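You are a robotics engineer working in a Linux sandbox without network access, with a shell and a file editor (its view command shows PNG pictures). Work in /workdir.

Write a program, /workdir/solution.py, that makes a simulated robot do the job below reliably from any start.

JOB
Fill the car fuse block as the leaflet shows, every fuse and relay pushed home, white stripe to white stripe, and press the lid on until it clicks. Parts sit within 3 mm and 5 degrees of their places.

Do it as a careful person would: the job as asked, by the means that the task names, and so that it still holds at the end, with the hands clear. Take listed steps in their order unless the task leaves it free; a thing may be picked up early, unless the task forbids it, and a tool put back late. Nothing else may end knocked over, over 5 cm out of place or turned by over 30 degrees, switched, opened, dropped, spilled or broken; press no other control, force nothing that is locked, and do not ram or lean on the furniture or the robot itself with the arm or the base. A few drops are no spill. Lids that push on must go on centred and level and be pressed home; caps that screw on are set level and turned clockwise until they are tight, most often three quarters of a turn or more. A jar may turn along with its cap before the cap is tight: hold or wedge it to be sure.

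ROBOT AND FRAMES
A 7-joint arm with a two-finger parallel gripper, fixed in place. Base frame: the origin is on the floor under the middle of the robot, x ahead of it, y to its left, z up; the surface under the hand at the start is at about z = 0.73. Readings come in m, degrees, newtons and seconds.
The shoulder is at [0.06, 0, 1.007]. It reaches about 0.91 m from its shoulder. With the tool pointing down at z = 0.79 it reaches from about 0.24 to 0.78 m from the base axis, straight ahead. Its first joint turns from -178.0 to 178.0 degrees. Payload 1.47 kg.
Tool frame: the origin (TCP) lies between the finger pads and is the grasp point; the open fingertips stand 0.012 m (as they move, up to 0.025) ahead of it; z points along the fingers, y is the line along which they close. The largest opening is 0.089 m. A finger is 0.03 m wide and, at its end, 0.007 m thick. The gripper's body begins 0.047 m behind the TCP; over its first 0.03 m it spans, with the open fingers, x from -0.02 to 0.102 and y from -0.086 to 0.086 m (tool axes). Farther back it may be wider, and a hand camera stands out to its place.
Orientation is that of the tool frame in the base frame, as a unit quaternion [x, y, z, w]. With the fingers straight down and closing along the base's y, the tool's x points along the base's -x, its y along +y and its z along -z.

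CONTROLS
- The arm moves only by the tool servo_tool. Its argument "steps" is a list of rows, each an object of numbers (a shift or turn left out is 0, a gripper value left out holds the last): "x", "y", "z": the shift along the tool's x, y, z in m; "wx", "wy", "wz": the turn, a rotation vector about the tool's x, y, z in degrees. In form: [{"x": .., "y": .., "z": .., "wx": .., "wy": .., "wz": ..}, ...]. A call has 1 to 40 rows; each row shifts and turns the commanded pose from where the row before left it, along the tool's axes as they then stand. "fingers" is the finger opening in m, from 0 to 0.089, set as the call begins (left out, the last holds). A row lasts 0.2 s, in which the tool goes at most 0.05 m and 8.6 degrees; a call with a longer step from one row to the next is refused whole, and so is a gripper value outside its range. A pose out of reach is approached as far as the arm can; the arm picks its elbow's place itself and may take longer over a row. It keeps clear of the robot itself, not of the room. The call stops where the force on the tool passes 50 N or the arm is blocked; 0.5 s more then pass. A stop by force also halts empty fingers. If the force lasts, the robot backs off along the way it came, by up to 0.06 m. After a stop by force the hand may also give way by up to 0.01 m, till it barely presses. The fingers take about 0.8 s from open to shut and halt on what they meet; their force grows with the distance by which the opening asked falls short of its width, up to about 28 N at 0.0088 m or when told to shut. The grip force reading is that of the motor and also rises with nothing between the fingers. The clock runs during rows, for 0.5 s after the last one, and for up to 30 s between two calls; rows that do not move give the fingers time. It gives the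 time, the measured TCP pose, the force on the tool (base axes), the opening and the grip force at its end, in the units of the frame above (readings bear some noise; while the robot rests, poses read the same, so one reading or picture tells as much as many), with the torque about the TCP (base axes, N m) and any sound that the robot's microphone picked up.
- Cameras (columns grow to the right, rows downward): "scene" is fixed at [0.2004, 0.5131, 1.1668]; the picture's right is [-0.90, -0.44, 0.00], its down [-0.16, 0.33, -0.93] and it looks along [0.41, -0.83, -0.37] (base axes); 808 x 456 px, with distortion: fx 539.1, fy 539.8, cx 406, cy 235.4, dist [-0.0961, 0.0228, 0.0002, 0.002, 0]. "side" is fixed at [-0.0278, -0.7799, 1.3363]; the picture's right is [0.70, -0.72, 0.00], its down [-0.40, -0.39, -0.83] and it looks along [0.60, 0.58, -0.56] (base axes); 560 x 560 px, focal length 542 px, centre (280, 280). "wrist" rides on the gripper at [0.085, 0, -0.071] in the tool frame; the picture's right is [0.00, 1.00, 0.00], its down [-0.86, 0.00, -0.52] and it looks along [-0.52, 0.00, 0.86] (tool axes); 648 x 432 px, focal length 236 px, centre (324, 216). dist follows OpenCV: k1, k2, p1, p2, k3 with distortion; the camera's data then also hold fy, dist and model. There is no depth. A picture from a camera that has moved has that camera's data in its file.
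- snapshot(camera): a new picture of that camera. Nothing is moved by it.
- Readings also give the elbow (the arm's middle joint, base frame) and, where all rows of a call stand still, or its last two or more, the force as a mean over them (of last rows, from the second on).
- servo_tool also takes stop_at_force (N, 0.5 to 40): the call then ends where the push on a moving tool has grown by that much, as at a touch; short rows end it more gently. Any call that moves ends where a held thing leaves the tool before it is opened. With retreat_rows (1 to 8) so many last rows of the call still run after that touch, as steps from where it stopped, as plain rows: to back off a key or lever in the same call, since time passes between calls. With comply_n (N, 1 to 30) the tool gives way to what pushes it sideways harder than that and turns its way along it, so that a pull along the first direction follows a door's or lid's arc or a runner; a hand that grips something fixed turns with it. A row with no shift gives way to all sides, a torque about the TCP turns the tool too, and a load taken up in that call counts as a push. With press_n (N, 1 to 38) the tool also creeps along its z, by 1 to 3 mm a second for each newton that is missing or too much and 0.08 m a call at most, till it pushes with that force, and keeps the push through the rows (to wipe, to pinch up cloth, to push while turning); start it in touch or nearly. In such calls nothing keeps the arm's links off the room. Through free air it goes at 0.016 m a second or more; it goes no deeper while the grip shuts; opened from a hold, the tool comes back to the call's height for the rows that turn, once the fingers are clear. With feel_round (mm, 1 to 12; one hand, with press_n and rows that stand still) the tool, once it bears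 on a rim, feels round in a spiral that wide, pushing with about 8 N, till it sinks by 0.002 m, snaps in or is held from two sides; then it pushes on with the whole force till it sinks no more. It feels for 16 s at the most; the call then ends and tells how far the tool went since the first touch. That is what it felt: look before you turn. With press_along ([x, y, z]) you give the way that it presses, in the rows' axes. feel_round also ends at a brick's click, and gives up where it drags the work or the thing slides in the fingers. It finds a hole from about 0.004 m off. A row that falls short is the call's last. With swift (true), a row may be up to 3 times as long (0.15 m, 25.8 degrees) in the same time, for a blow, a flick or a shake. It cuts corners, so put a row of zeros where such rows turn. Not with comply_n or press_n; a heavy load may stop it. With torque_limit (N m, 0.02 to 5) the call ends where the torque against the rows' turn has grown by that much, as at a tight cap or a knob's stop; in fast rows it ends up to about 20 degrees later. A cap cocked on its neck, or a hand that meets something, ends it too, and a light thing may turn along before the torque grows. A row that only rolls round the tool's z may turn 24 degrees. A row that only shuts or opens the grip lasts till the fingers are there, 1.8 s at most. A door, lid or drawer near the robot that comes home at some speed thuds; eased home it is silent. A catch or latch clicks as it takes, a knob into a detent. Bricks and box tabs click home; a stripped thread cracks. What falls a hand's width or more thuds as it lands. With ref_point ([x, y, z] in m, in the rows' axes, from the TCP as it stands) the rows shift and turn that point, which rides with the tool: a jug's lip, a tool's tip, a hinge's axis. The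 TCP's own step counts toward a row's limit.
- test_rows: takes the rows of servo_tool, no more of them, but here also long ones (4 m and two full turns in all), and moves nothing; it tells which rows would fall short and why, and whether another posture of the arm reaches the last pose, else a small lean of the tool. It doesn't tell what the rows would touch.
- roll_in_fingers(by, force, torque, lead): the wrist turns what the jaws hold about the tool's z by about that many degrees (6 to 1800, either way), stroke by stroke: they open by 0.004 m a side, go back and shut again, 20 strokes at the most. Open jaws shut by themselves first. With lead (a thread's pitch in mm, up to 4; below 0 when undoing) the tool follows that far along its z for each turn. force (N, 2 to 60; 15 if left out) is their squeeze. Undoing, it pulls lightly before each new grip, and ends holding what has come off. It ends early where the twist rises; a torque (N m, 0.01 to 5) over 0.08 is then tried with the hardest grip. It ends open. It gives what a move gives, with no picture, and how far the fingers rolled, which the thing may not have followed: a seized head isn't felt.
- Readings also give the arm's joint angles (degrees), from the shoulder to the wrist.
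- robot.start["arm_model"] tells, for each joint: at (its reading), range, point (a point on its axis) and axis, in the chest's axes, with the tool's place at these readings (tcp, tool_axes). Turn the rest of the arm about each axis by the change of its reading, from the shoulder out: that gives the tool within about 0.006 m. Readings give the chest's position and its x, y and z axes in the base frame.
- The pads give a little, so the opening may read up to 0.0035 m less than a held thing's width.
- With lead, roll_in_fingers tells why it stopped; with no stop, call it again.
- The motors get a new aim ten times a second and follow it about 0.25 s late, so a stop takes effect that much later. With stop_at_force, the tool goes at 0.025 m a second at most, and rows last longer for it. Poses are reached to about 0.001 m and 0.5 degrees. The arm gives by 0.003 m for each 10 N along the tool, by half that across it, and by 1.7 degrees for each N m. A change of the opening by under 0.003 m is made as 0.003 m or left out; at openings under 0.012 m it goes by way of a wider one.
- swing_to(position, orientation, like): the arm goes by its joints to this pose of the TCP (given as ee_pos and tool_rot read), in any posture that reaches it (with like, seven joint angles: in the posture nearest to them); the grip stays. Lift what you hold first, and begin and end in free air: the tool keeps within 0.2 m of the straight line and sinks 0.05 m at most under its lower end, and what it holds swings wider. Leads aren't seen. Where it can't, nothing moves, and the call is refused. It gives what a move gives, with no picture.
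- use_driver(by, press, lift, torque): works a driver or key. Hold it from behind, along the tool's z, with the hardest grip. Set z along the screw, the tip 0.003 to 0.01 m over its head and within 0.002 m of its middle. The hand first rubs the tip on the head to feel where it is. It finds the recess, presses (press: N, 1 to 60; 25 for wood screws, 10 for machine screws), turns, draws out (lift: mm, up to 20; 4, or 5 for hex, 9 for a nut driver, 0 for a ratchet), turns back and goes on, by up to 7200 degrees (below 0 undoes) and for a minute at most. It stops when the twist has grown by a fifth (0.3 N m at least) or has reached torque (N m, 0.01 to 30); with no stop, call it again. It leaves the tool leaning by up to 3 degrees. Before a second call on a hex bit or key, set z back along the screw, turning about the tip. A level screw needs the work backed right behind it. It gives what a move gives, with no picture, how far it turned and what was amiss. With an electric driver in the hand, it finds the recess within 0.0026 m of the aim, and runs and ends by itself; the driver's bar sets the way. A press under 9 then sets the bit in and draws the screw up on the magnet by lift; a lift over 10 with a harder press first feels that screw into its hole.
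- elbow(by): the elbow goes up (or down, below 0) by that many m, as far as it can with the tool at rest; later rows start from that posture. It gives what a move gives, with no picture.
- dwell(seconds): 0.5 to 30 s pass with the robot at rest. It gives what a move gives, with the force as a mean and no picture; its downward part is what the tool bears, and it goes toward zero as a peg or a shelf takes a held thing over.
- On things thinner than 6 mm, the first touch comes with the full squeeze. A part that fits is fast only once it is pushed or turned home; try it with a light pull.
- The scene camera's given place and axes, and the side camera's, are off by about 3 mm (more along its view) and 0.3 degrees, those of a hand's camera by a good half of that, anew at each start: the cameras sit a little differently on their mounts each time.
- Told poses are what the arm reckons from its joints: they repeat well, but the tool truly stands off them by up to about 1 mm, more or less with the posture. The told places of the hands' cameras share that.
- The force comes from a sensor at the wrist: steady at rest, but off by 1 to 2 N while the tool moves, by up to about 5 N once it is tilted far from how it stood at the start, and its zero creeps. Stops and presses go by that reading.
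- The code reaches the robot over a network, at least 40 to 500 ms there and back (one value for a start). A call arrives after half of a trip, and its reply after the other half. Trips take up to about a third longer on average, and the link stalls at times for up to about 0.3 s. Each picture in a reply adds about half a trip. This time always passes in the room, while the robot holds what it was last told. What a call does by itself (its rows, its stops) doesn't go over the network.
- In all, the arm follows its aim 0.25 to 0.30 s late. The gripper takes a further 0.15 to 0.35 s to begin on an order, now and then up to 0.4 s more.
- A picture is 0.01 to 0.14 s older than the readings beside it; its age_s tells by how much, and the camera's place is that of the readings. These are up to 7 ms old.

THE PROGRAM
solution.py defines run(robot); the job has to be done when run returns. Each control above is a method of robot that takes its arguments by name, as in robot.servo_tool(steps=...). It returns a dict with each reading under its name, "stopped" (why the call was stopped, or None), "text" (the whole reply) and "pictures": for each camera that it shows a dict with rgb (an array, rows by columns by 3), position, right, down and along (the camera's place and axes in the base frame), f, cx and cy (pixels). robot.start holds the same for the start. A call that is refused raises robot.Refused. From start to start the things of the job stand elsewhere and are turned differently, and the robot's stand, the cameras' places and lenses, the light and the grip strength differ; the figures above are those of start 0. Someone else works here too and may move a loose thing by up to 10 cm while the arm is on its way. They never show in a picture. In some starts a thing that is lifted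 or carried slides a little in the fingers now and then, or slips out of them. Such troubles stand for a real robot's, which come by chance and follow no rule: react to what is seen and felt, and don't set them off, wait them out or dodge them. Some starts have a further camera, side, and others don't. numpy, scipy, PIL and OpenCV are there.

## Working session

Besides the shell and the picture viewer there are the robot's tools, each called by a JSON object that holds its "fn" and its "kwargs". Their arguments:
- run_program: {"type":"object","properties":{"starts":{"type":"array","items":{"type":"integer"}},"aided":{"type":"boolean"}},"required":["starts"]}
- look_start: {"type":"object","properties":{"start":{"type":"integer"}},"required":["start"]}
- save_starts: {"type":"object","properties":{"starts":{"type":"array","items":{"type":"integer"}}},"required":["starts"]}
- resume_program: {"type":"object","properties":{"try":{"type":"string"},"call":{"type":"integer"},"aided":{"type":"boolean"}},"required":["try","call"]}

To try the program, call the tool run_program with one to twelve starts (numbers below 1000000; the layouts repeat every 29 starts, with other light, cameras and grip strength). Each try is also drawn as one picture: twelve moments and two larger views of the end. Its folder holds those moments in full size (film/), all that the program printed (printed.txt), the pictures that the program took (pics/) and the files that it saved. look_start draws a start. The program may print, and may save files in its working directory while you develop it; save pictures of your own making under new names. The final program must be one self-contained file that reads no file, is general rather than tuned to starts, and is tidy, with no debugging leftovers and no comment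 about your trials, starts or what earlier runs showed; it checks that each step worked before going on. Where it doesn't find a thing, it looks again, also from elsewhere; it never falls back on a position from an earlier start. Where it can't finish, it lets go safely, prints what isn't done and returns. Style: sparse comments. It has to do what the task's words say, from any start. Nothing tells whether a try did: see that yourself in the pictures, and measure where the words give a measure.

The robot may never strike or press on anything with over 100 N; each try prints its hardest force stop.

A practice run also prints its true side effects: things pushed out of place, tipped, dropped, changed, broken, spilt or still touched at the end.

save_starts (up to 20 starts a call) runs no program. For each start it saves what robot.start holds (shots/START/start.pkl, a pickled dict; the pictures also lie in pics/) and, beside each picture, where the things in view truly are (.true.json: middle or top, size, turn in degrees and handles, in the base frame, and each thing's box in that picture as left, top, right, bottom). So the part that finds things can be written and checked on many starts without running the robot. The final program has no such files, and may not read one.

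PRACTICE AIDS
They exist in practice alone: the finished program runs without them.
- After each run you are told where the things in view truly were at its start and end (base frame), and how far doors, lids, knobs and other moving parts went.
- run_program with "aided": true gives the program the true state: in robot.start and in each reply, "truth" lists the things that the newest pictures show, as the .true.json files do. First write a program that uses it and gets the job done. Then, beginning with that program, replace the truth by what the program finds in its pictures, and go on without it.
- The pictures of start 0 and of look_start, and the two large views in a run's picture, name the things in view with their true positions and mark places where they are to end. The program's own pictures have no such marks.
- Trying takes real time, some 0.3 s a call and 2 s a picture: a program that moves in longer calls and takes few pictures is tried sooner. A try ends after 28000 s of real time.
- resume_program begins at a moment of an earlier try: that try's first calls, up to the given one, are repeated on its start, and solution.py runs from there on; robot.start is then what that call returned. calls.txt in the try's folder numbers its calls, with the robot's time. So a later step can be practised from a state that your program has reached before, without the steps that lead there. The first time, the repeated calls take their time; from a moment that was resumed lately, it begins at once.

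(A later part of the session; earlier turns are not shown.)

{"fn": "run_program", "kwargs": {"starts": [1001,300012,700016,800017,950019,90009,4004,100010,2002,5005,8008,49], "aided": true}}

```text
start 1001: the program ran to its end; ended at 1661 s after 838 calls; force stops 1, the hardest at 50 N; side effects: none; picture: runs/051_start1001/film.png
truly, at the start (base frame, m): car fuse block middle [0.53, 0.221, 0.75], turned 43.0 degrees; green maxi fuse middle [0.442, 0.526, 0.758], turned 66.0 degrees; red maxi fuse middle [0.477, 0.562, 0.758], turned 147.0 degrees; yellow maxi fuse middle [0.613, 0.461, 0.734], turned 83.0 degrees; orange maxi fuse middle [0.361, 0.539, 0.734], turned 121.0 degrees; yellow maxi fuse middle [0.48, 0.445, 0.743], turned 68.0 degrees; orange maxi fuse middle [0.383, 0.383, 0.74], turned 35.0 degrees; blue maxi fuse middle [0.523, 0.489, 0.743], turned 25.0 degrees; green maxi fuse middle [0.423, 0.428, 0.743], turned -145.0 degrees; grey cube relay middle [0.503, 0.604, 0.744], turned 47.0 degrees; black cube relay middle [0.346, 0.494, 0.744], turned 133.0 degrees; black cube relay middle [0.43, 0.612, 0.744], turned -30.0 degrees; purple cube relay middle [0.551, 0.4, 0.744], turned 134.0 degrees; fuse block lid middle [0.808, 0.201, 0.758], turned 28.0 degrees; fuse and relay board middle [0.466, 0.463, 0.742], turned -45.0 degrees
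truly, at the end (base frame, m): car fuse block middle [0.53, 0.221, 0.75], turned 43.0 degrees; green maxi fuse middle [0.487, 0.174, 0.775], turned 43.0 degrees; red maxi fuse middle [0.518, 0.203, 0.775], turned 43.0 degrees; yellow maxi fuse middle [0.548, 0.232, 0.776], turned -137.0 degrees; orange maxi fuse middle [0.579, 0.261, 0.774], turned 43.0 degrees; yellow maxi fuse middle [0.51, 0.15, 0.775], turned 43.0 degrees; orange maxi fuse middle [0.54, 0.179, 0.775], turned -137.0 degrees; blue maxi fuse middle [0.571, 0.208, 0.775], turned 43.0 degrees; green maxi fuse middle [0.601, 0.237, 0.775], turned 43.0 degrees; grey cube relay middle [0.459, 0.204, 0.777], turned -136.0 degrees; black cube relay middle [0.49, 0.233, 0.777], turned -137.0 degrees; black cube relay middle [0.52, 0.262, 0.777], turned -137.0 degrees; purple cube relay middle [0.551, 0.291, 0.777], turned -137.0 degrees; fuse block lid middle [0.53, 0.221, 0.79], turned -137.0 degrees; fuse and relay board middle [0.462, 0.466, 0.742], turned -46.0 degrees
{'the part was wedged': 1, 'things have moved': 1, 'the fingers met something on the way down': 2}

start 300012: the program ran to its end; ended at 1533 s after 866 calls; force stops 0; side effects: none; picture: runs/051_start300012/film.png
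truly, at the start (base frame, m): car fuse block middle [0.683, 0.18, 0.75], turned -69.0 degrees; green maxi fuse middle [0.509, 0.611, 0.734], turned -21.0 degrees; red maxi fuse middle [0.624, 0.407, 0.737], turned -16.0 degrees; yellow maxi fuse middle [0.576, 0.533, 0.737], turned -9.0 degrees; orange maxi fuse middle [0.491, 0.442, 0.743], turned 30.0 degrees; yellow maxi fuse middle [0.461, 0.392, 0.743], turned -49.0 degrees; orange maxi fuse middle [0.61, 0.491, 0.738], turned 36.0 degrees; blue maxi fuse middle [0.502, 0.288, 0.738], turned -49.0 degrees; green maxi fuse middle [0.585, 0.356, 0.734], turned 13.0 degrees; grey cube relay middle [0.477, 0.491, 0.761], turned 135.0 degrees; black cube relay middle [0.368, 0.44, 0.744], turned 29.0 degrees; black cube relay middle [0.414, 0.512, 0.744], turned -102.0 degrees; purple cube relay middle [0.48, 0.564, 0.744], turned -169.0 degrees; fuse block lid middle [0.893, 0.009, 0.758], turned 63.0 degrees
truly, at the end (base frame, m): car fuse block middle [0.683, 0.18, 0.75], turned -69.0 degrees; green maxi fuse middle [0.656, 0.237, 0.775], turned -69.0 degrees; red maxi fuse middle [0.671, 0.197, 0.775], turned -69.0 degrees; yellow maxi fuse middle [0.686, 0.158, 0.774], turned -69.0 degrees; orange maxi fuse middle [0.701, 0.119, 0.775], turned 111.0 degrees; yellow maxi fuse middle [0.625, 0.225, 0.775], turned 111.0 degrees; orange maxi fuse middle [0.64, 0.186, 0.776], turned 111.0 degrees; blue maxi fuse middle [0.655, 0.147, 0.774], turned -69.0 degrees; green maxi fuse middle [0.67, 0.107, 0.775], turned -69.0 degrees; grey cube relay middle [0.695, 0.251, 0.777], turned 111.0 degrees; black cube relay middle [0.709, 0.212, 0.777], turned 110.0 degrees; black cube relay middle [0.724, 0.173,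 0.777], turned 110.0 degrees; purple cube relay middle [0.739, 0.133, 0.777], turned 110.0 degrees; fuse block lid middle [0.683, 0.18, 0.79], turned -69.0 degrees; fuse and relay board middle [0.497, 0.425, 0.742], turned -46.0 degrees; fuse block leaflet middle [0.792, 0.561, 0.863], turned -47.0 degrees
{'things have moved': 2, 'the fingers did not close on the part': 1}

start 700016: the program ran to its end; ended at 1646 s after 814 calls; force stops 1, the hardest at 50 N; side effects: none; picture: runs/051_start700016/film.png
truly, at the start (base frame, m): car fuse block middle [0.667, -0.292, 0.75], turned 10.0 degrees; green maxi fuse middle [0.666, -0.17, 0.743], turned -24.0 degrees; red maxi fuse middle [0.741, -0.158, 0.734], turned -89.0 degrees; yellow maxi fuse middle [0.727, 0.003, 0.734], turned 40.0 degrees; orange maxi fuse middle [0.666, -0.091, 0.743], turned 176.0 degrees; yellow maxi fuse middle [0.55, -0.123, 0.743], turned -171.0 degrees; orange maxi fuse middle [0.61, -0.114, 0.743], turned 174.0 degrees; blue maxi fuse middle [0.466, -0.092, 0.734], turned 55.0 degrees; green maxi fuse middle [0.606, -0.17, 0.743], turned 173.0 degrees; grey cube relay middle [0.635, -0.04, 0.761], turned 90.0 degrees; black cube relay middle [0.511, 0.004, 0.744], turned 99.0 degrees; black cube relay middle [0.566, 0.023, 0.744], turned 146.0 degrees; purple cube relay middle [0.63, 0.017, 0.744], turned -30.0 degrees; fuse block lid middle [0.593, -0.504, 0.758], turned -85.0 degrees
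truly, at the end (base frame, m): car fuse block middle [0.667, -0.292, 0.75], turned 10.0 degrees; green maxi fuse middle [0.606, -0.308, 0.775], turned -170.0 degrees; red maxi fuse middle [0.647, -0.3, 0.776], turned 10.0 degrees; yellow maxi fuse middle [0.688, -0.293, 0.775], turned 10.0 degrees; orange maxi fuse middle [0.73, -0.286, 0.774], turned 10.0 degrees; yellow maxi fuse middle [0.611, -0.34, 0.775], turned -170.0 degrees; orange maxi fuse middle [0.653, -0.333, 0.775], turned -170.0 degrees; blue maxi fuse middle [0.694, -0.326, 0.775], turned -170.0 degrees; green maxi fuse middle [0.735, -0.318, 0.775], turned 10.0 degrees; grey cube relay middle [0.599, -0.267, 0.777], turned -170.0 degrees; black cube relay middle [0.64, -0.26, 0.777], turned -170.0 degrees; black cube relay middle [0.681, -0.253, 0.777], turned -170.0 degrees; purple cube relay middle [0.723, -0.245, 0.777], turned -170.0 degrees; fuse block lid middle [0.667, -0.292, 0.79], turned 10.0 degrees; fuse and relay board middle [0.601, -0.101, 0.742], turned -90.0 degrees; fuse block leaflet middle [0.908, -0.307, 0.863], turned -92.0 degrees
{'the fingers did not close on the part': 1, 'the fingers met something on the way down': 1}

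start 800017: the program ran to its end; ended at 2050 s after 1032 calls; force stops 3, the hardest at 50 N; side effects: none; picture: runs/051_start800017/film.png
truly, at the start (base frame, m): car fuse block middle [0.396, 0.535, 0.75], turned 74.0 degrees; green maxi fuse middle [0.266, 0.699, 0.734], turned 120.0 degrees; red maxi fuse middle [0.211, 0.659, 0.743], turned 89.0 degrees; yellow maxi fuse middle [0.102, 0.743, 0.734], turned 8.0 degrees; orange maxi fuse middle [0.116, 0.635, 0.751], turned -90.0 degrees; yellow maxi fuse middle [0.086, 0.475, 0.734], turned 102.0 degrees; orange maxi fuse middle [0.255, 0.633, 0.734], turned 7.0 degrees; blue maxi fuse middle [0.178, 0.66, 0.743], turned -84.0 degrees; green maxi fuse middle [0.145, 0.726, 0.739], turned 103.0 degrees; grey cube relay middle [0.177, 0.476, 0.746], turned -137.0 degrees; black cube relay middle [0.034, 0.455, 0.748], turned -81.0 degrees; black cube relay middle [0.025, 0.559, 0.744], turned -117.0 degrees; purple cube relay middle [0.02, 0.7, 0.744], turned 160.0 degrees; fuse block lid middle [0.65, 0.62, 0.758], turned 96.0 degrees; fuse and relay board middle [0.152, 0.607, 0.742], turned 0.0 degrees
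truly, at the end (base frame, m): car fuse block middle [0.396, 0.535, 0.75], turned 74.0 degrees; green maxi fuse middle [0.384, 0.473, 0.775], turned -106.0 degrees; red maxi fuse middle [0.395, 0.513, 0.775], turned -106.0 degrees; yellow maxi fuse middle [0.415, 0.464, 0.775], turned -106.0 degrees; orange maxi fuse middle [0.418, 0.594, 0.774], turned -106.0 degrees; yellow maxi fuse middle [0.407, 0.553, 0.775], turned -106.0 degrees; orange maxi fuse middle [0.427, 0.504, 0.775], turned -106.0 degrees; blue maxi fuse middle [0.438, 0.544, 0.775], turned 74.0 degrees; green maxi fuse middle [0.45, 0.585, 0.775], turned 74.0 degrees; grey cube relay middle [0.344, 0.484, 0.777], turned -105.0 degrees; black cube relay middle [0.367, 0.565, 0.777], turned -106.0 degrees; black cube relay middle [0.356, 0.524, 0.777], turned -106.0 degrees; purple cube relay middle [0.379, 0.605, 0.777], turned -106.0 degrees; fuse block lid middle [0.396, 0.535, 0.79], turned -106.0 degrees; fuse and relay board middle [0.146, 0.615, 0.742], turned 0.0 degrees; fuse block leaflet middle [0.267, 0.914, 0.863], turned -1.0 degrees
{'a pose is out of reach': 1, 'the fingers did not close on the part': 1, 'the part slipped out': 2, 'things have moved': 1}

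start 950019: the program ran to its end; ended at 1301 s after 750 calls; force stops 1, the hardest at 50 N; side effects: none; picture: runs/051_start950019/film.png
truly, at the start (base frame, m): car fuse block middle [0.516, -0.284, 0.75], turned -165.0 degrees; green maxi fuse middle [0.68, 0.028, 0.753], turned 20.0 degrees; red maxi fuse middle [0.647, -0.115, 0.734], turned -131.0 degrees; yellow maxi fuse middle [0.641, 0.075, 0.758], turned 112.0 degrees; orange maxi fuse middle [0.486, -0.082, 0.738], turned 20.0 degrees; yellow maxi fuse middle [0.488, 0.067, 0.739], turned -15.0 degrees; orange maxi fuse middle [0.665, -0.051, 0.743], turned 8.0 degrees; blue maxi fuse middle [0.49, 0.021, 0.739], turned -9.0 degrees; green maxi fuse middle [0.602, -0.02, 0.743], turned 171.0 degrees; grey cube relay middle [0.697, 0.114, 0.744], turned 130.0 degrees; black cube relay middle [0.56, 0.125, 0.744], turned -133.0 degrees; black cube relay middle [0.745, -0.047, 0.744], turned 17.0 degrees; purple cube relay middle [0.552, 0.006, 0.753], turned -2.0 degrees; fuse block lid middle [0.594, -0.517, 0.758], turned 168.0 degrees; fuse and relay board middle [0.607, -0.002, 0.742], turned -90.0 degrees
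truly, at the end (base frame, m): car fuse block middle [0.516, -0.284, 0.75], turned -165.0 degrees; green maxi fuse middle [0.576, -0.263, 0.775], turned 15.0 degrees; red maxi fuse middle [0.535, -0.274, 0.775], turned 15.0 degrees; yellow maxi fuse middle [0.494, -0.284, 0.775], turned 15.0 degrees; orange maxi fuse middle [0.454, -0.295, 0.775], turned -165.0 degrees; yellow maxi fuse middle [0.567, -0.231, 0.775], turned 15.0 degrees; orange maxi fuse middle [0.526, -0.242, 0.775], turned -165.0 degrees; blue maxi fuse middle [0.486, -0.253, 0.776], turned 15.0 degrees; green maxi fuse middle [0.445, -0.263, 0.775], turned 15.0 degrees; grey cube relay middle [0.586, -0.302, 0.777], turned 15.0 degrees; black cube relay middle [0.546, -0.313, 0.777], turned 15.0 degrees; black cube relay middle [0.505, -0.324, 0.777], turned 15.0 degrees; purple cube relay middle [0.465, -0.335, 0.777], turned 15.0 degrees; fuse block lid middle [0.516, -0.284, 0.79], turned 15.0 degrees; fuse and relay board middle [0.602, -0.001, 0.742], turned -90.0 degrees; fuse block leaflet middle [0.902, -0.223, 0.863], turned -93.0 degrees
{'the fingers did not close on the part': 1, 'things have moved': 2}

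start 90009: the program ran to its end; ended at 1282 s after 753 calls; force stops 1, the hardest at 50 N; side effects: none; picture: runs/051_start90009/film.png
truly, at the start (base frame, m): car fuse block middle [0.556, -0.223, 0.75], turned 171.0 degrees; green maxi fuse middle [0.622, -0.106, 0.738], turned 131.0 degrees; red maxi fuse middle [0.486, -0.064, 0.738], turned -180.0 degrees; yellow maxi fuse middle [0.579, 0.13, 0.734], turned -98.0 degrees; orange maxi fuse middle [0.605, -0.006, 0.743], turned 167.0 degrees; yellow maxi fuse middle [0.492, -0.026, 0.74], turned -121.0 degrees; orange maxi fuse middle [0.746, -0.129, 0.734], turned -103.0 degrees; blue maxi fuse middle [0.725, 0.005, 0.738], turned 113.0 degrees; green maxi fuse middle [0.667, -0.011, 0.743], turned -173.0 degrees; grey cube relay middle [0.652, 0.129, 0.744], turned 158.0 degrees; black cube relay middle [0.548, -0.007, 0.753], turned 104.0 degrees; black cube relay middle [0.691, 0.06, 0.761], turned 90.0 degrees; purple cube relay middle [0.542, -0.096, 0.751], turned -90.0 degrees; fuse block lid middle [0.498, -0.464, 0.758], turned -94.0 degrees; fuse and relay board middle [0.607, -0.002, 0.742], turned -90.0 degrees
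truly, at the end (base frame, m): car fuse block middle [0.556, -0.223, 0.75], turned 171.0 degrees; green maxi fuse middle [0.619, -0.228, 0.775], turned 171.0 degrees; red maxi fuse middle [0.577, -0.221, 0.775], turned -9.0 degrees; yellow maxi fuse middle [0.536, -0.214, 0.776], turned -9.0 degrees; orange maxi fuse middle [0.583, -0.189, 0.775], turned -9.0 degrees; yellow maxi fuse middle [0.624, -0.195, 0.775], turned -9.0 degrees; orange maxi fuse middle [0.494, -0.208, 0.775], turned -9.0 degrees; blue maxi fuse middle [0.541, -0.182, 0.775], turned -9.0 degrees; green maxi fuse middle [0.5, -0.175, 0.775], turned -9.0 degrees; grey cube relay middle [0.612, -0.269, 0.777], turned -10.0 degrees; black cube relay middle [0.571, -0.262, 0.777], turned -9.0 degrees; black cube relay middle [0.529, -0.255, 0.777], turned -9.0 degrees; purple cube relay middle [0.488, -0.248, 0.777], turned -9.0 degrees; fuse block lid middle [0.556, -0.223, 0.79], turned -9.0 degrees; fuse and relay board middle [0.602, -0.002, 0.742], turned -90.0 degrees; fuse block leaflet middle [0.903, -0.163, 0.863], turned -90.0 degrees
{'things have moved': 1}

start 4004: the program ran to its end; ended at 2059 s after 978 calls; force stops 1, the hardest at 60 N; side effects: none; picture: runs/051_start4004/film.png
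truly, at the start (base frame, m): car fuse block middle [0.673, 0.161, 0.75], turned 60.0 degrees; green maxi fuse middle [0.611, 0.4, 0.743], turned 25.0 degrees; red maxi fuse middle [0.484, 0.372, 0.743], turned 34.0 degrees; yellow maxi fuse middle [0.66, 0.359, 0.735], turned 15.0 degrees; orange maxi fuse middle [0.7, 0.385, 0.734], turned 82.0 degrees; yellow maxi fuse middle [0.367, 0.41, 0.734], turned -2.0 degrees; orange maxi fuse middle [0.471, 0.289, 0.74], turned 2.0 degrees; blue maxi fuse middle [0.568, 0.468, 0.751], turned -135.0 degrees; green maxi fuse middle [0.634, 0.336, 0.734], turned -72.0 degrees; grey cube relay middle [0.444, 0.491, 0.744], turned 69.0 degrees; black cube relay middle [0.432, 0.431, 0.744], turned 128.0 degrees; black cube relay middle [0.529, 0.534, 0.744], turned -84.0 degrees; purple cube relay middle [0.665, 0.446, 0.749], turned 0.0 degrees; fuse block lid middle [0.92, 0.054, 0.758], turned 133.0 degrees; fuse and relay board middle [0.537, 0.392, 0.742], turned -45.0 degrees
truly, at the end (base frame, m): 
Not fitted: green fuse, lid (no move brought a part nearer to its place).
{}

start 100010: the program ran to its end; ended at 1673 s after 925 calls; force stops 2, the hardest at 50 N; side effects: none; picture: runs/051_start100010/film.png
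truly, at the start (base frame, m): car fuse block middle [0.328, 0.518, 0.75], turned 134.0 degrees; green maxi fuse middle [0.215, 0.734, 0.734], turned 73.0 degrees; red maxi fuse middle [-0.025, 0.67, 0.734], turned 177.0 degrees; yellow maxi fuse middle [0.088, 0.661, 0.747], turned -124.0 degrees; orange maxi fuse middle [0.177, 0.555, 0.742], turned 100.0 degrees; yellow maxi fuse middle [0.184, 0.484, 0.738], turned 125.0 degrees; orange maxi fuse middle [0.001, 0.572, 0.734], turned 177.0 degrees; blue maxi fuse middle [0.191, 0.611, 0.741], turned 136.0 degrees; green maxi fuse middle [0.083, 0.477, 0.734], turned 106.0 degrees; grey cube relay middle [0.146, 0.735, 0.744], turned 177.0 degrees; black cube relay middle [0.04, 0.523, 0.761], turned -90.0 degrees; black cube relay middle [-0.021, 0.622, 0.744], turned -101.0 degrees; purple cube relay middle [0.04, 0.579, 0.761], turned 90.0 degrees; fuse block lid middle [0.54, 0.492, 0.758], turned -92.0 degrees; fuse and relay board middle [0.102, 0.607, 0.742], turned 0.0 degrees
truly, at the end (base frame, m): car fuse block middle [0.328, 0.518, 0.75], turned 134.0 degrees; green maxi fuse middle [0.311, 0.589, 0.774], turned -46.0 degrees; red maxi fuse middle [0.347, 0.506, 0.775], turned -46.0 degrees; yellow maxi fuse middle [0.4, 0.499, 0.774], turned -46.0 degrees; orange maxi fuse middle [0.288, 0.566, 0.774], turned -46.0 degrees; yellow maxi fuse middle [0.317, 0.536, 0.774], turned -46.0 degrees; orange maxi fuse middle [0.37, 0.529, 0.775], turned 134.0 degrees; blue maxi fuse middle [0.341, 0.559, 0.775], turned -46.0 degrees; green maxi fuse middle [0.376, 0.476, 0.775], turned 134.0 degrees; grey cube relay middle [0.347, 0.448, 0.777], turned -45.0 degrees; black cube relay middle [0.288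, 0.508, 0.777], turned -46.0 degrees; black cube relay middle [0.317, 0.478, 0.777], turned -46.0 degrees; purple cube relay middle [0.258, 0.538, 0.777], turned -46.0 degrees; fuse block lid middle [0.328, 0.518, 0.79], turned 135.0 degrees; fuse and relay board middle [0.101, 0.602, 0.742], turned 0.0 degrees; fuse block leaflet middle [0.351, 0.901, 0.863], turned -11.0 degrees
{'the fingers did not close on the part': 1, 'there is no way to put the part in place': 1, 'a pose is out of reach': 4}

start 2002: the program ran to its end; ended at 1632 s after 808 calls; force stops 0; side effects: none; picture: runs/051_start2002/film.png
truly, at the start (base frame, m): car fuse block middle [0.538, -0.177, 0.75], turned 36.0 degrees; green maxi fuse middle [0.548, -0.014, 0.743], turned 167.0 degrees; red maxi fuse middle [0.614, -0.045, 0.738], turned 9.0 degrees; yellow maxi fuse middle [0.72, 0.026, 0.738], turned 91.0 degrees; orange maxi fuse middle [0.511, -0.022, 0.756], turned 99.0 degrees; yellow maxi fuse middle [0.588, 0.163, 0.734], turned 126.0 degrees; orange maxi fuse middle [0.725, -0.005, 0.74], turned -11.0 degrees; blue maxi fuse middle [0.706, 0.167, 0.734], turned -100.0 degrees; green maxi fuse middle [0.64, 0.095, 0.758], turned 75.0 degrees; grey cube relay middle [0.531, 0.161, 0.744], turned 25.0 degrees; black cube relay middle [0.469, 0.034, 0.748], turned 179.0 degrees; black cube relay middle [0.714, -0.083, 0.744], turned 132.0 degrees; purple cube relay middle [0.662, 0.003, 0.753], turned -12.0 degrees; fuse block lid middle [0.585, -0.425, 0.758], turned -88.0 degrees; fuse and relay board middle [0.607, 0.048, 0.742], turned -90.0 degrees
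truly, at the end (base frame, m): car fuse block middle [0.538, -0.177, 0.75], turned 36.0 degrees; green maxi fuse middle [0.611, -0.17, 0.775], turned 36.0 degrees; red maxi fuse middle [0.524, -0.193, 0.775], turned 36.0 degrees; yellow maxi fuse middle [0.51, -0.245, 0.775], turned 36.0 degrees; orange maxi fuse middle [0.592, -0.144, 0.775], turned -144.0 degrees; yellow maxi fuse middle [0.558, -0.168, 0.775], turned -144.0 degrees; orange maxi fuse middle [0.544, -0.22, 0.775], turned -144.0 degrees; blue maxi fuse middle [0.578, -0.195, 0.775], turned -144.0 degrees; green maxi fuse middle [0.49, -0.218, 0.775], turned -144.0 degrees; grey cube relay middle [0.466, -0.185, 0.777], turned -144.0 degrees; black cube relay middle [0.5, -0.16, 0.777], turned -144.0 degrees; black cube relay middle [0.534, -0.135, 0.777], turned -144.0 degrees; purple cube relay middle [0.567, -0.11, 0.777], turned -144.0 degrees; fuse block lid middle [0.538, -0.177, 0.79], turned -144.0 degrees; fuse and relay board middle [0.606, 0.05, 0.742], turned -91.0 degrees; fuse block leaflet middle [0.89, -0.139, 0.863], turned -90.0 degrees
{'the part slipped out': 1}

start 5005: the program ran to its end; ended at 1337 s after 734 calls; force stops 0; side effects: none; picture: runs/051_start5005/film.png
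truly, at the start (base frame, m): car fuse block middle [0.58, -0.28, 0.75], turned -90.0 degrees; green maxi fuse middle [0.606, -0.115, 0.743], turned 166.0 degrees; red maxi fuse middle [0.673, 0.057, 0.734], turned 143.0 degrees; yellow maxi fuse middle [0.543, -0.161, 0.734], turned -148.0 degrees; orange maxi fuse middle [0.513, 0.099, 0.734], turned -25.0 degrees; yellow maxi fuse middle [0.561, 0.072, 0.734], turned -6.0 degrees; orange maxi fuse middle [0.724, -0.085, 0.74], turned 31.0 degrees; blue maxi fuse middle [0.551, -0.029, 0.743], turned 87.0 degrees; green maxi fuse middle [0.731, -0.199, 0.734], turned 175.0 degrees; grey cube relay middle [0.641, -0.159, 0.744], turned -23.0 degrees; black cube relay middle [0.478, -0.029, 0.744], turned 78.0 degrees; black cube relay middle [0.602, -0.062, 0.753], turned -90.0 degrees; purple cube relay middle [0.73, 0.083, 0.744], turned 155.0 degrees; fuse block lid middle [0.596, -0.619, 0.758], turned 97.0 degrees; fuse and relay board middle [0.607, -0.052, 0.742], turned -90.0 degrees
truly, at the end (base frame, m): car fuse block middle [0.58, -0.28, 0.75], turned -90.0 degrees; green maxi fuse middle [0.542, -0.343, 0.775], turned -90.0 degrees; red maxi fuse middle [0.575, -0.259, 0.775], turned -90.0 degrees; yellow maxi fuse middle [0.542, -0.217, 0.775], turned 90.0 degrees; orange maxi fuse middle [0.575, -0.343, 0.775], turned -90.0 degrees; yellow maxi fuse middle [0.575, -0.301, 0.775], turned 90.0 degrees; orange maxi fuse middle [0.542, -0.259, 0.775], turned 90.0 degrees; blue maxi fuse middle [0.542, -0.301, 0.774], turned -90.0 degrees; green maxi fuse middle [0.575, -0.217, 0.776], turned -90.0 degrees; grey cube relay middle [0.616, -0.217, 0.777], turned 90.0 degrees; black cube relay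 middle [0.616, -0.259, 0.777], turned 90.0 degrees; black cube relay middle [0.616, -0.301, 0.777], turned 90.0 degrees; purple cube relay middle [0.616, -0.343, 0.777], turned 90.0 degrees; fuse block lid middle [0.58, -0.28, 0.79], turned -90.0 degrees; fuse and relay board middle [0.605, -0.051, 0.742], turned -90.0 degrees; fuse block leaflet middle [0.924, -0.233, 0.863], turned -94.0 degrees
{}

start 8008: the program ran to its end; ended at 1168 s after 673 calls; force stops 1, the hardest at 50 N; side effects: none; picture: runs/051_start8008/film.png
truly, at the start (base frame, m): car fuse block middle [0.576, 0.209, 0.75], turned -128.0 degrees; green maxi fuse middle [0.506, 0.603, 0.734], turned -73.0 degrees; red maxi fuse middle [0.572, 0.366, 0.739], turned -37.0 degrees; yellow maxi fuse middle [0.51, 0.34, 0.743], turned 24.0 degrees; orange maxi fuse middle [0.664, 0.449, 0.734], turned -52.0 degrees; yellow maxi fuse middle [0.482, 0.282, 0.739], turned -129.0 degrees; orange maxi fuse middle [0.579, 0.544, 0.734], turned -59.0 degrees; blue maxi fuse middle [0.427, 0.334, 0.738], turned -23.0 degrees; green maxi fuse middle [0.629, 0.396, 0.734], turned -158.0 degrees; grey cube relay middle [0.39, 0.501, 0.744], turned -81.0 degrees; black cube relay middle [0.462, 0.554, 0.744], turned 143.0 degrees; black cube relay middle [0.336, 0.434, 0.744], turned 96.0 degrees; purple cube relay middle [0.495, 0.433, 0.753], turned 165.0 degrees; fuse block lid middle [0.77, 0.069, 0.758], turned -88.0 degrees
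truly, at the end (base frame, m): car fuse block middle [0.576, 0.209, 0.75], turned -128.0 degrees; green maxi fuse middle [0.61, 0.262, 0.776], turned 52.0 degrees; red maxi fuse middle [0.584, 0.229, 0.775], turned 52.0 degrees; yellow maxi fuse middle [0.584, 0.282, 0.775], turned 52.0 degrees; orange maxi fuse middle [0.558, 0.249, 0.775], turned -128.0 degrees; yellow maxi fuse middle [0.559, 0.196, 0.775], turned 52.0 degrees; orange maxi fuse middle [0.533, 0.162, 0.775], turned -128.0 degrees; blue maxi fuse middle [0.533, 0.216, 0.775], turned -128.0 degrees; green maxi fuse middle [0.507, 0.183, 0.775], turned 52.0 degrees; grey cube relay middle [0.643, 0.237, 0.777], turned 52.0 degrees; black cube relay middle [0.591, 0.171, 0.777], turned 52.0 degrees; black cube relay middle [0.617, 0.204, 0.777], turned 52.0 degrees; purple cube relay middle [0.565, 0.137, 0.777], turned 52.0 degrees; fuse block lid middle [0.576, 0.209, 0.79], turned -128.0 degrees; fuse and relay board middle [0.502, 0.43, 0.742], turned -45.0 degrees
{}

start 49: the program ran to its end; ended at 1280 s after 718 calls; force stops 1, the hardest at 50 N; side effects: none; picture: runs/051_start49/film.png
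truly, at the start (base frame, m): car fuse block middle [0.495, -0.222, 0.75], turned 169.0 degrees; green maxi fuse middle [0.647, 0.116, 0.734], turned -114.0 degrees; red maxi fuse middle [0.622, -0.011, 0.759], turned -180.0 degrees; yellow maxi fuse middle [0.606, 0.103, 0.734], turned -143.0 degrees; orange maxi fuse middle [0.603, -0.075, 0.743], turned 178.0 degrees; yellow maxi fuse middle [0.634, 0.03, 0.751], turned 180.0 degrees; orange maxi fuse middle [0.732, -0.014, 0.734], turned -178.0 degrees; blue maxi fuse middle [0.508, 0.119, 0.734], turned -77.0 degrees; green maxi fuse middle [0.549, -0.033, 0.743], turned 154.0 degrees; grey cube relay middle [0.698, 0.107, 0.744], turned -109.0 degrees; black cube relay middle [0.487, 0.01, 0.749], turned 160.0 degrees; black cube relay middle [0.691, 0.06, 0.761], turned 90.0 degrees; purple cube relay middle [0.564, 0.03, 0.761], turned 3.0 degrees; fuse block lid middle [0.621, -0.433, 0.758], turned 20.0 degrees; fuse and relay board middle [0.607, -0.002, 0.742], turned -90.0 degrees
truly, at the end (base frame, m): car fuse block middle [0.495, -0.222, 0.75], turned 168.0 degrees; green maxi fuse middle [0.557, -0.23, 0.775], turned -12.0 degrees; red maxi fuse middle [0.516, -0.221, 0.775], turned 168.0 degrees; yellow maxi fuse middle [0.564, -0.197, 0.775], turned 168.0 degrees; orange maxi fuse middle [0.434, -0.204, 0.775], turned 168.0 degrees; yellow maxi fuse middle [0.475, -0.213, 0.776], turned -12.0 degrees; orange maxi fuse middle [0.523, -0.189, 0.775], turned -12.0 degrees; blue maxi fuse middle [0.482, -0.18, 0.775], turned 168.0 degrees; green maxi fuse middle [0.441, -0.172, 0.775], turned -12.0 degrees; grey cube relay middle [0.549, -0.27, 0.777], turned -11.0 degrees; black cube relay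 middle [0.508, -0.261, 0.777], turned -12.0 degrees; black cube relay middle [0.467, -0.253, 0.777], turned -12.0 degrees; purple cube relay middle [0.426, -0.245, 0.777], turned -12.0 degrees; fuse block lid middle [0.495, -0.222, 0.79], turned -12.0 degrees; fuse and relay board middle [0.599, -0.002, 0.742], turned -92.0 degrees
{'the part was wedged': 1}
```

```bash
cd /workdir; tmp/G 051_start4004 "MOVE|SNAG|passed its" 150 | tail -30; tmp/G 051_start4004 "RECOUNT" 200 | tail -4
```

```text
618:MOVE rest 2.79 <yellow [663.7 359. 733.9] t87 y15> lean -3,0 w29 g0.15 -> [362.6 484. 734.6]
633:MOVE slot 1.69 <yellow [360.1 480.1 734.6] t90 y-32> lean 60,-30 w29 g0.37 -> [473.2 335. 754.1]
656:MOVE seat 0.11 <yellow [473.2 335. 758.7] t0 y-45> lean 0,0 w9 g0.06 -> [675. 87. 770.]
696:MOVE rest 2.95 <orange [700.6 385. 733.9] t87 y83> lean -13,-10 w29 g0.28 -> [362.6 484. 734.6]
711:MOVE slot 1.69 <orange [360.1 480.1 734.6] t90 y-32> lean 60,-30 w29 g0.37 -> [473.2 335. 754.1]
731:MOVE seat 0.11 <orange [473.2 335. 758.7] t0 y-45> lean 0,0 w9 g0.06 -> [695.9 123.4 770. ]
761:MOVE drag 3.79 <green [609.8 398.2 742.9] t87 y24> lean 0,0 w0 g0.00 -> [643. 366.8 742.7]
776:MOVE rest 3.44 <green [633.1 375. 756.1] t180 y45> lean -15,-15 w9 g0.13 -> [356.9 474.8 751.7]
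798:MOVE rest 3.31 <green [356.9 474.8 747.1] t180 y-122> lean 0,0 w9 g0.06 -> [356.9 474.8 751.7]
812:MOVE rest 3.61 <green [356.9 474.8 747.1] t180 y-122> lean 0,0 w9 g0.06 -> [356.9 474.8 751.7]
826:MOVE rest 3.91 <green [356.9 474.8 747.1] t180 y-122> lean 0,0 w9 g0.06 -> [356.9 474.8 751.7]
840:MOVE rest 4.21 <green [356.9 474.8 747.1] t180 y-122> lean 0,0 w9 g0.06 -> [356.9 474.8 751.7]
854:MOVE rest 4.51 <green [356.9 474.8 747.1] t180 y-122> lean 0,0 w9 g0.06 -> [356.9 474.8 751.7]
868:MOVE rest 4.81 <green [356.9 474.8 747.1] t180 y-122> lean 0,0 w9 g0.06 -> [356.9 474.8 751.7]
882:MOVE rest 5.11 <green [356.9 474.8 747.1] t180 y-122> lean 0,0 w9 g0.06 -> [356.9 474.8 751.7]
896:MOVE rest 5.41 <green [356.9 474.8 747.1] t180 y-122> lean 0,0 w9 g0.06 -> [356.9 474.8 751.7]
910:MOVE rest 5.71 <green [356.9 474.8 747.1] t180 y-122> lean 0,0 w9 g0.06 -> [356.9 474.8 751.7]
924:MOVE rest 6.01 <green [356.9 474.8 747.1] t180 y-122> lean 0,0 w9 g0.06 -> [356.9 474.8 751.7]
938:MOVE rest 6.31 <green [356.9 474.8 747.1] t180 y-122> lean 0,0 w9 g0.06 -> [356.9 474.8 751.7]
952:MOVE rest 6.61 <green [356.9 474.8 747.1] t180 y-122> lean 0,0 w9 g0.06 -> [356.9 474.8 751.7]
966:MOVE rest 6.91 <green [356.9 474.8 747.1] t180 y-122> lean 0,0 w9 g0.06 -> [356.9 474.8 751.7]
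980:MOVE rest 7.21 <green [356.9 474.8 747.1] t180 y-122> lean 0,0 w9 g0.06 -> [356.9 474.8 751.7]
994:MOVE rest 7.51 <green [356.9 474.8 747.1] t180 y-122> lean 0,0 w9 g0.06 -> [356.9 474.8 751.7]
1008:MOVE rest 7.81 <green [356.9 474.8 747.1] t180 y-122> lean 0,0 w9 g0.06 -> [356.9 474.8 751.7]
1022:MOVE rest 8.11 <green [356.9 474.8 747.1] t180 y-122> lean 0,0 w9 g0.06 -> [356.9 474.8 751.7]
1036:MOVE rest 8.41 <green [356.9 474.8 747.1] t180 y-122> lean 0,0 w9 g0.06 -> [356.9 474.8 751.7]
1050:MOVE rest 8.71 <green [356.9 474.8 747.1] t180 y-122> lean 0,0 w9 g0.06 -> [356.9 474.8 751.7]
1064:MOVE rest 9.01 <green [356.9 474.8 747.1] t180 y-122> lean 0,0 w9 g0.06 -> [356.9 474.8 751.7]
1078:MOVE rest 9.31 <green [356.9 474.8 747.1] t180 y-122> lean 0,0 w9 g0.06 -> [356.9 474.8 751.7]
1092:MOVE rest 9.61 <green [356.9 474.8 747.1] t180 y-122> lean 0,0 w9 g0.06 -> [356.9 474.8 751.7]
408:RECOUNT [635.2 314.2 734.1] old [<yellow [660.5 358.3 735.2] t86 y14>, <green [634.2 335. 733.9] t87 y-72>] new [<yellow [663.7 359. 733.9] t87 y15>, <green [641.1 321. 733.9] t87 y-45>] missing [
489:RECOUNT [496.8 353.9 743.1] old [<red [484.2 370.9 742.9] t87 y34>] new [<red [490.6 359.9 742.9] t87 y44>] missing []
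504:RECOUNT [505.2 345.1 743.1] old [<red [490.2 360.1 742.9] t87 y44>] new [<red [497.8 352.6 742.9] t87 y44>] missing []
775:RECOUNT [650.3 359.1 743.1] old [<green [609.4 398.2 742.9] t87 y25>] new [<green [633.1 375. 756.1] t180 y45>] missing []
```

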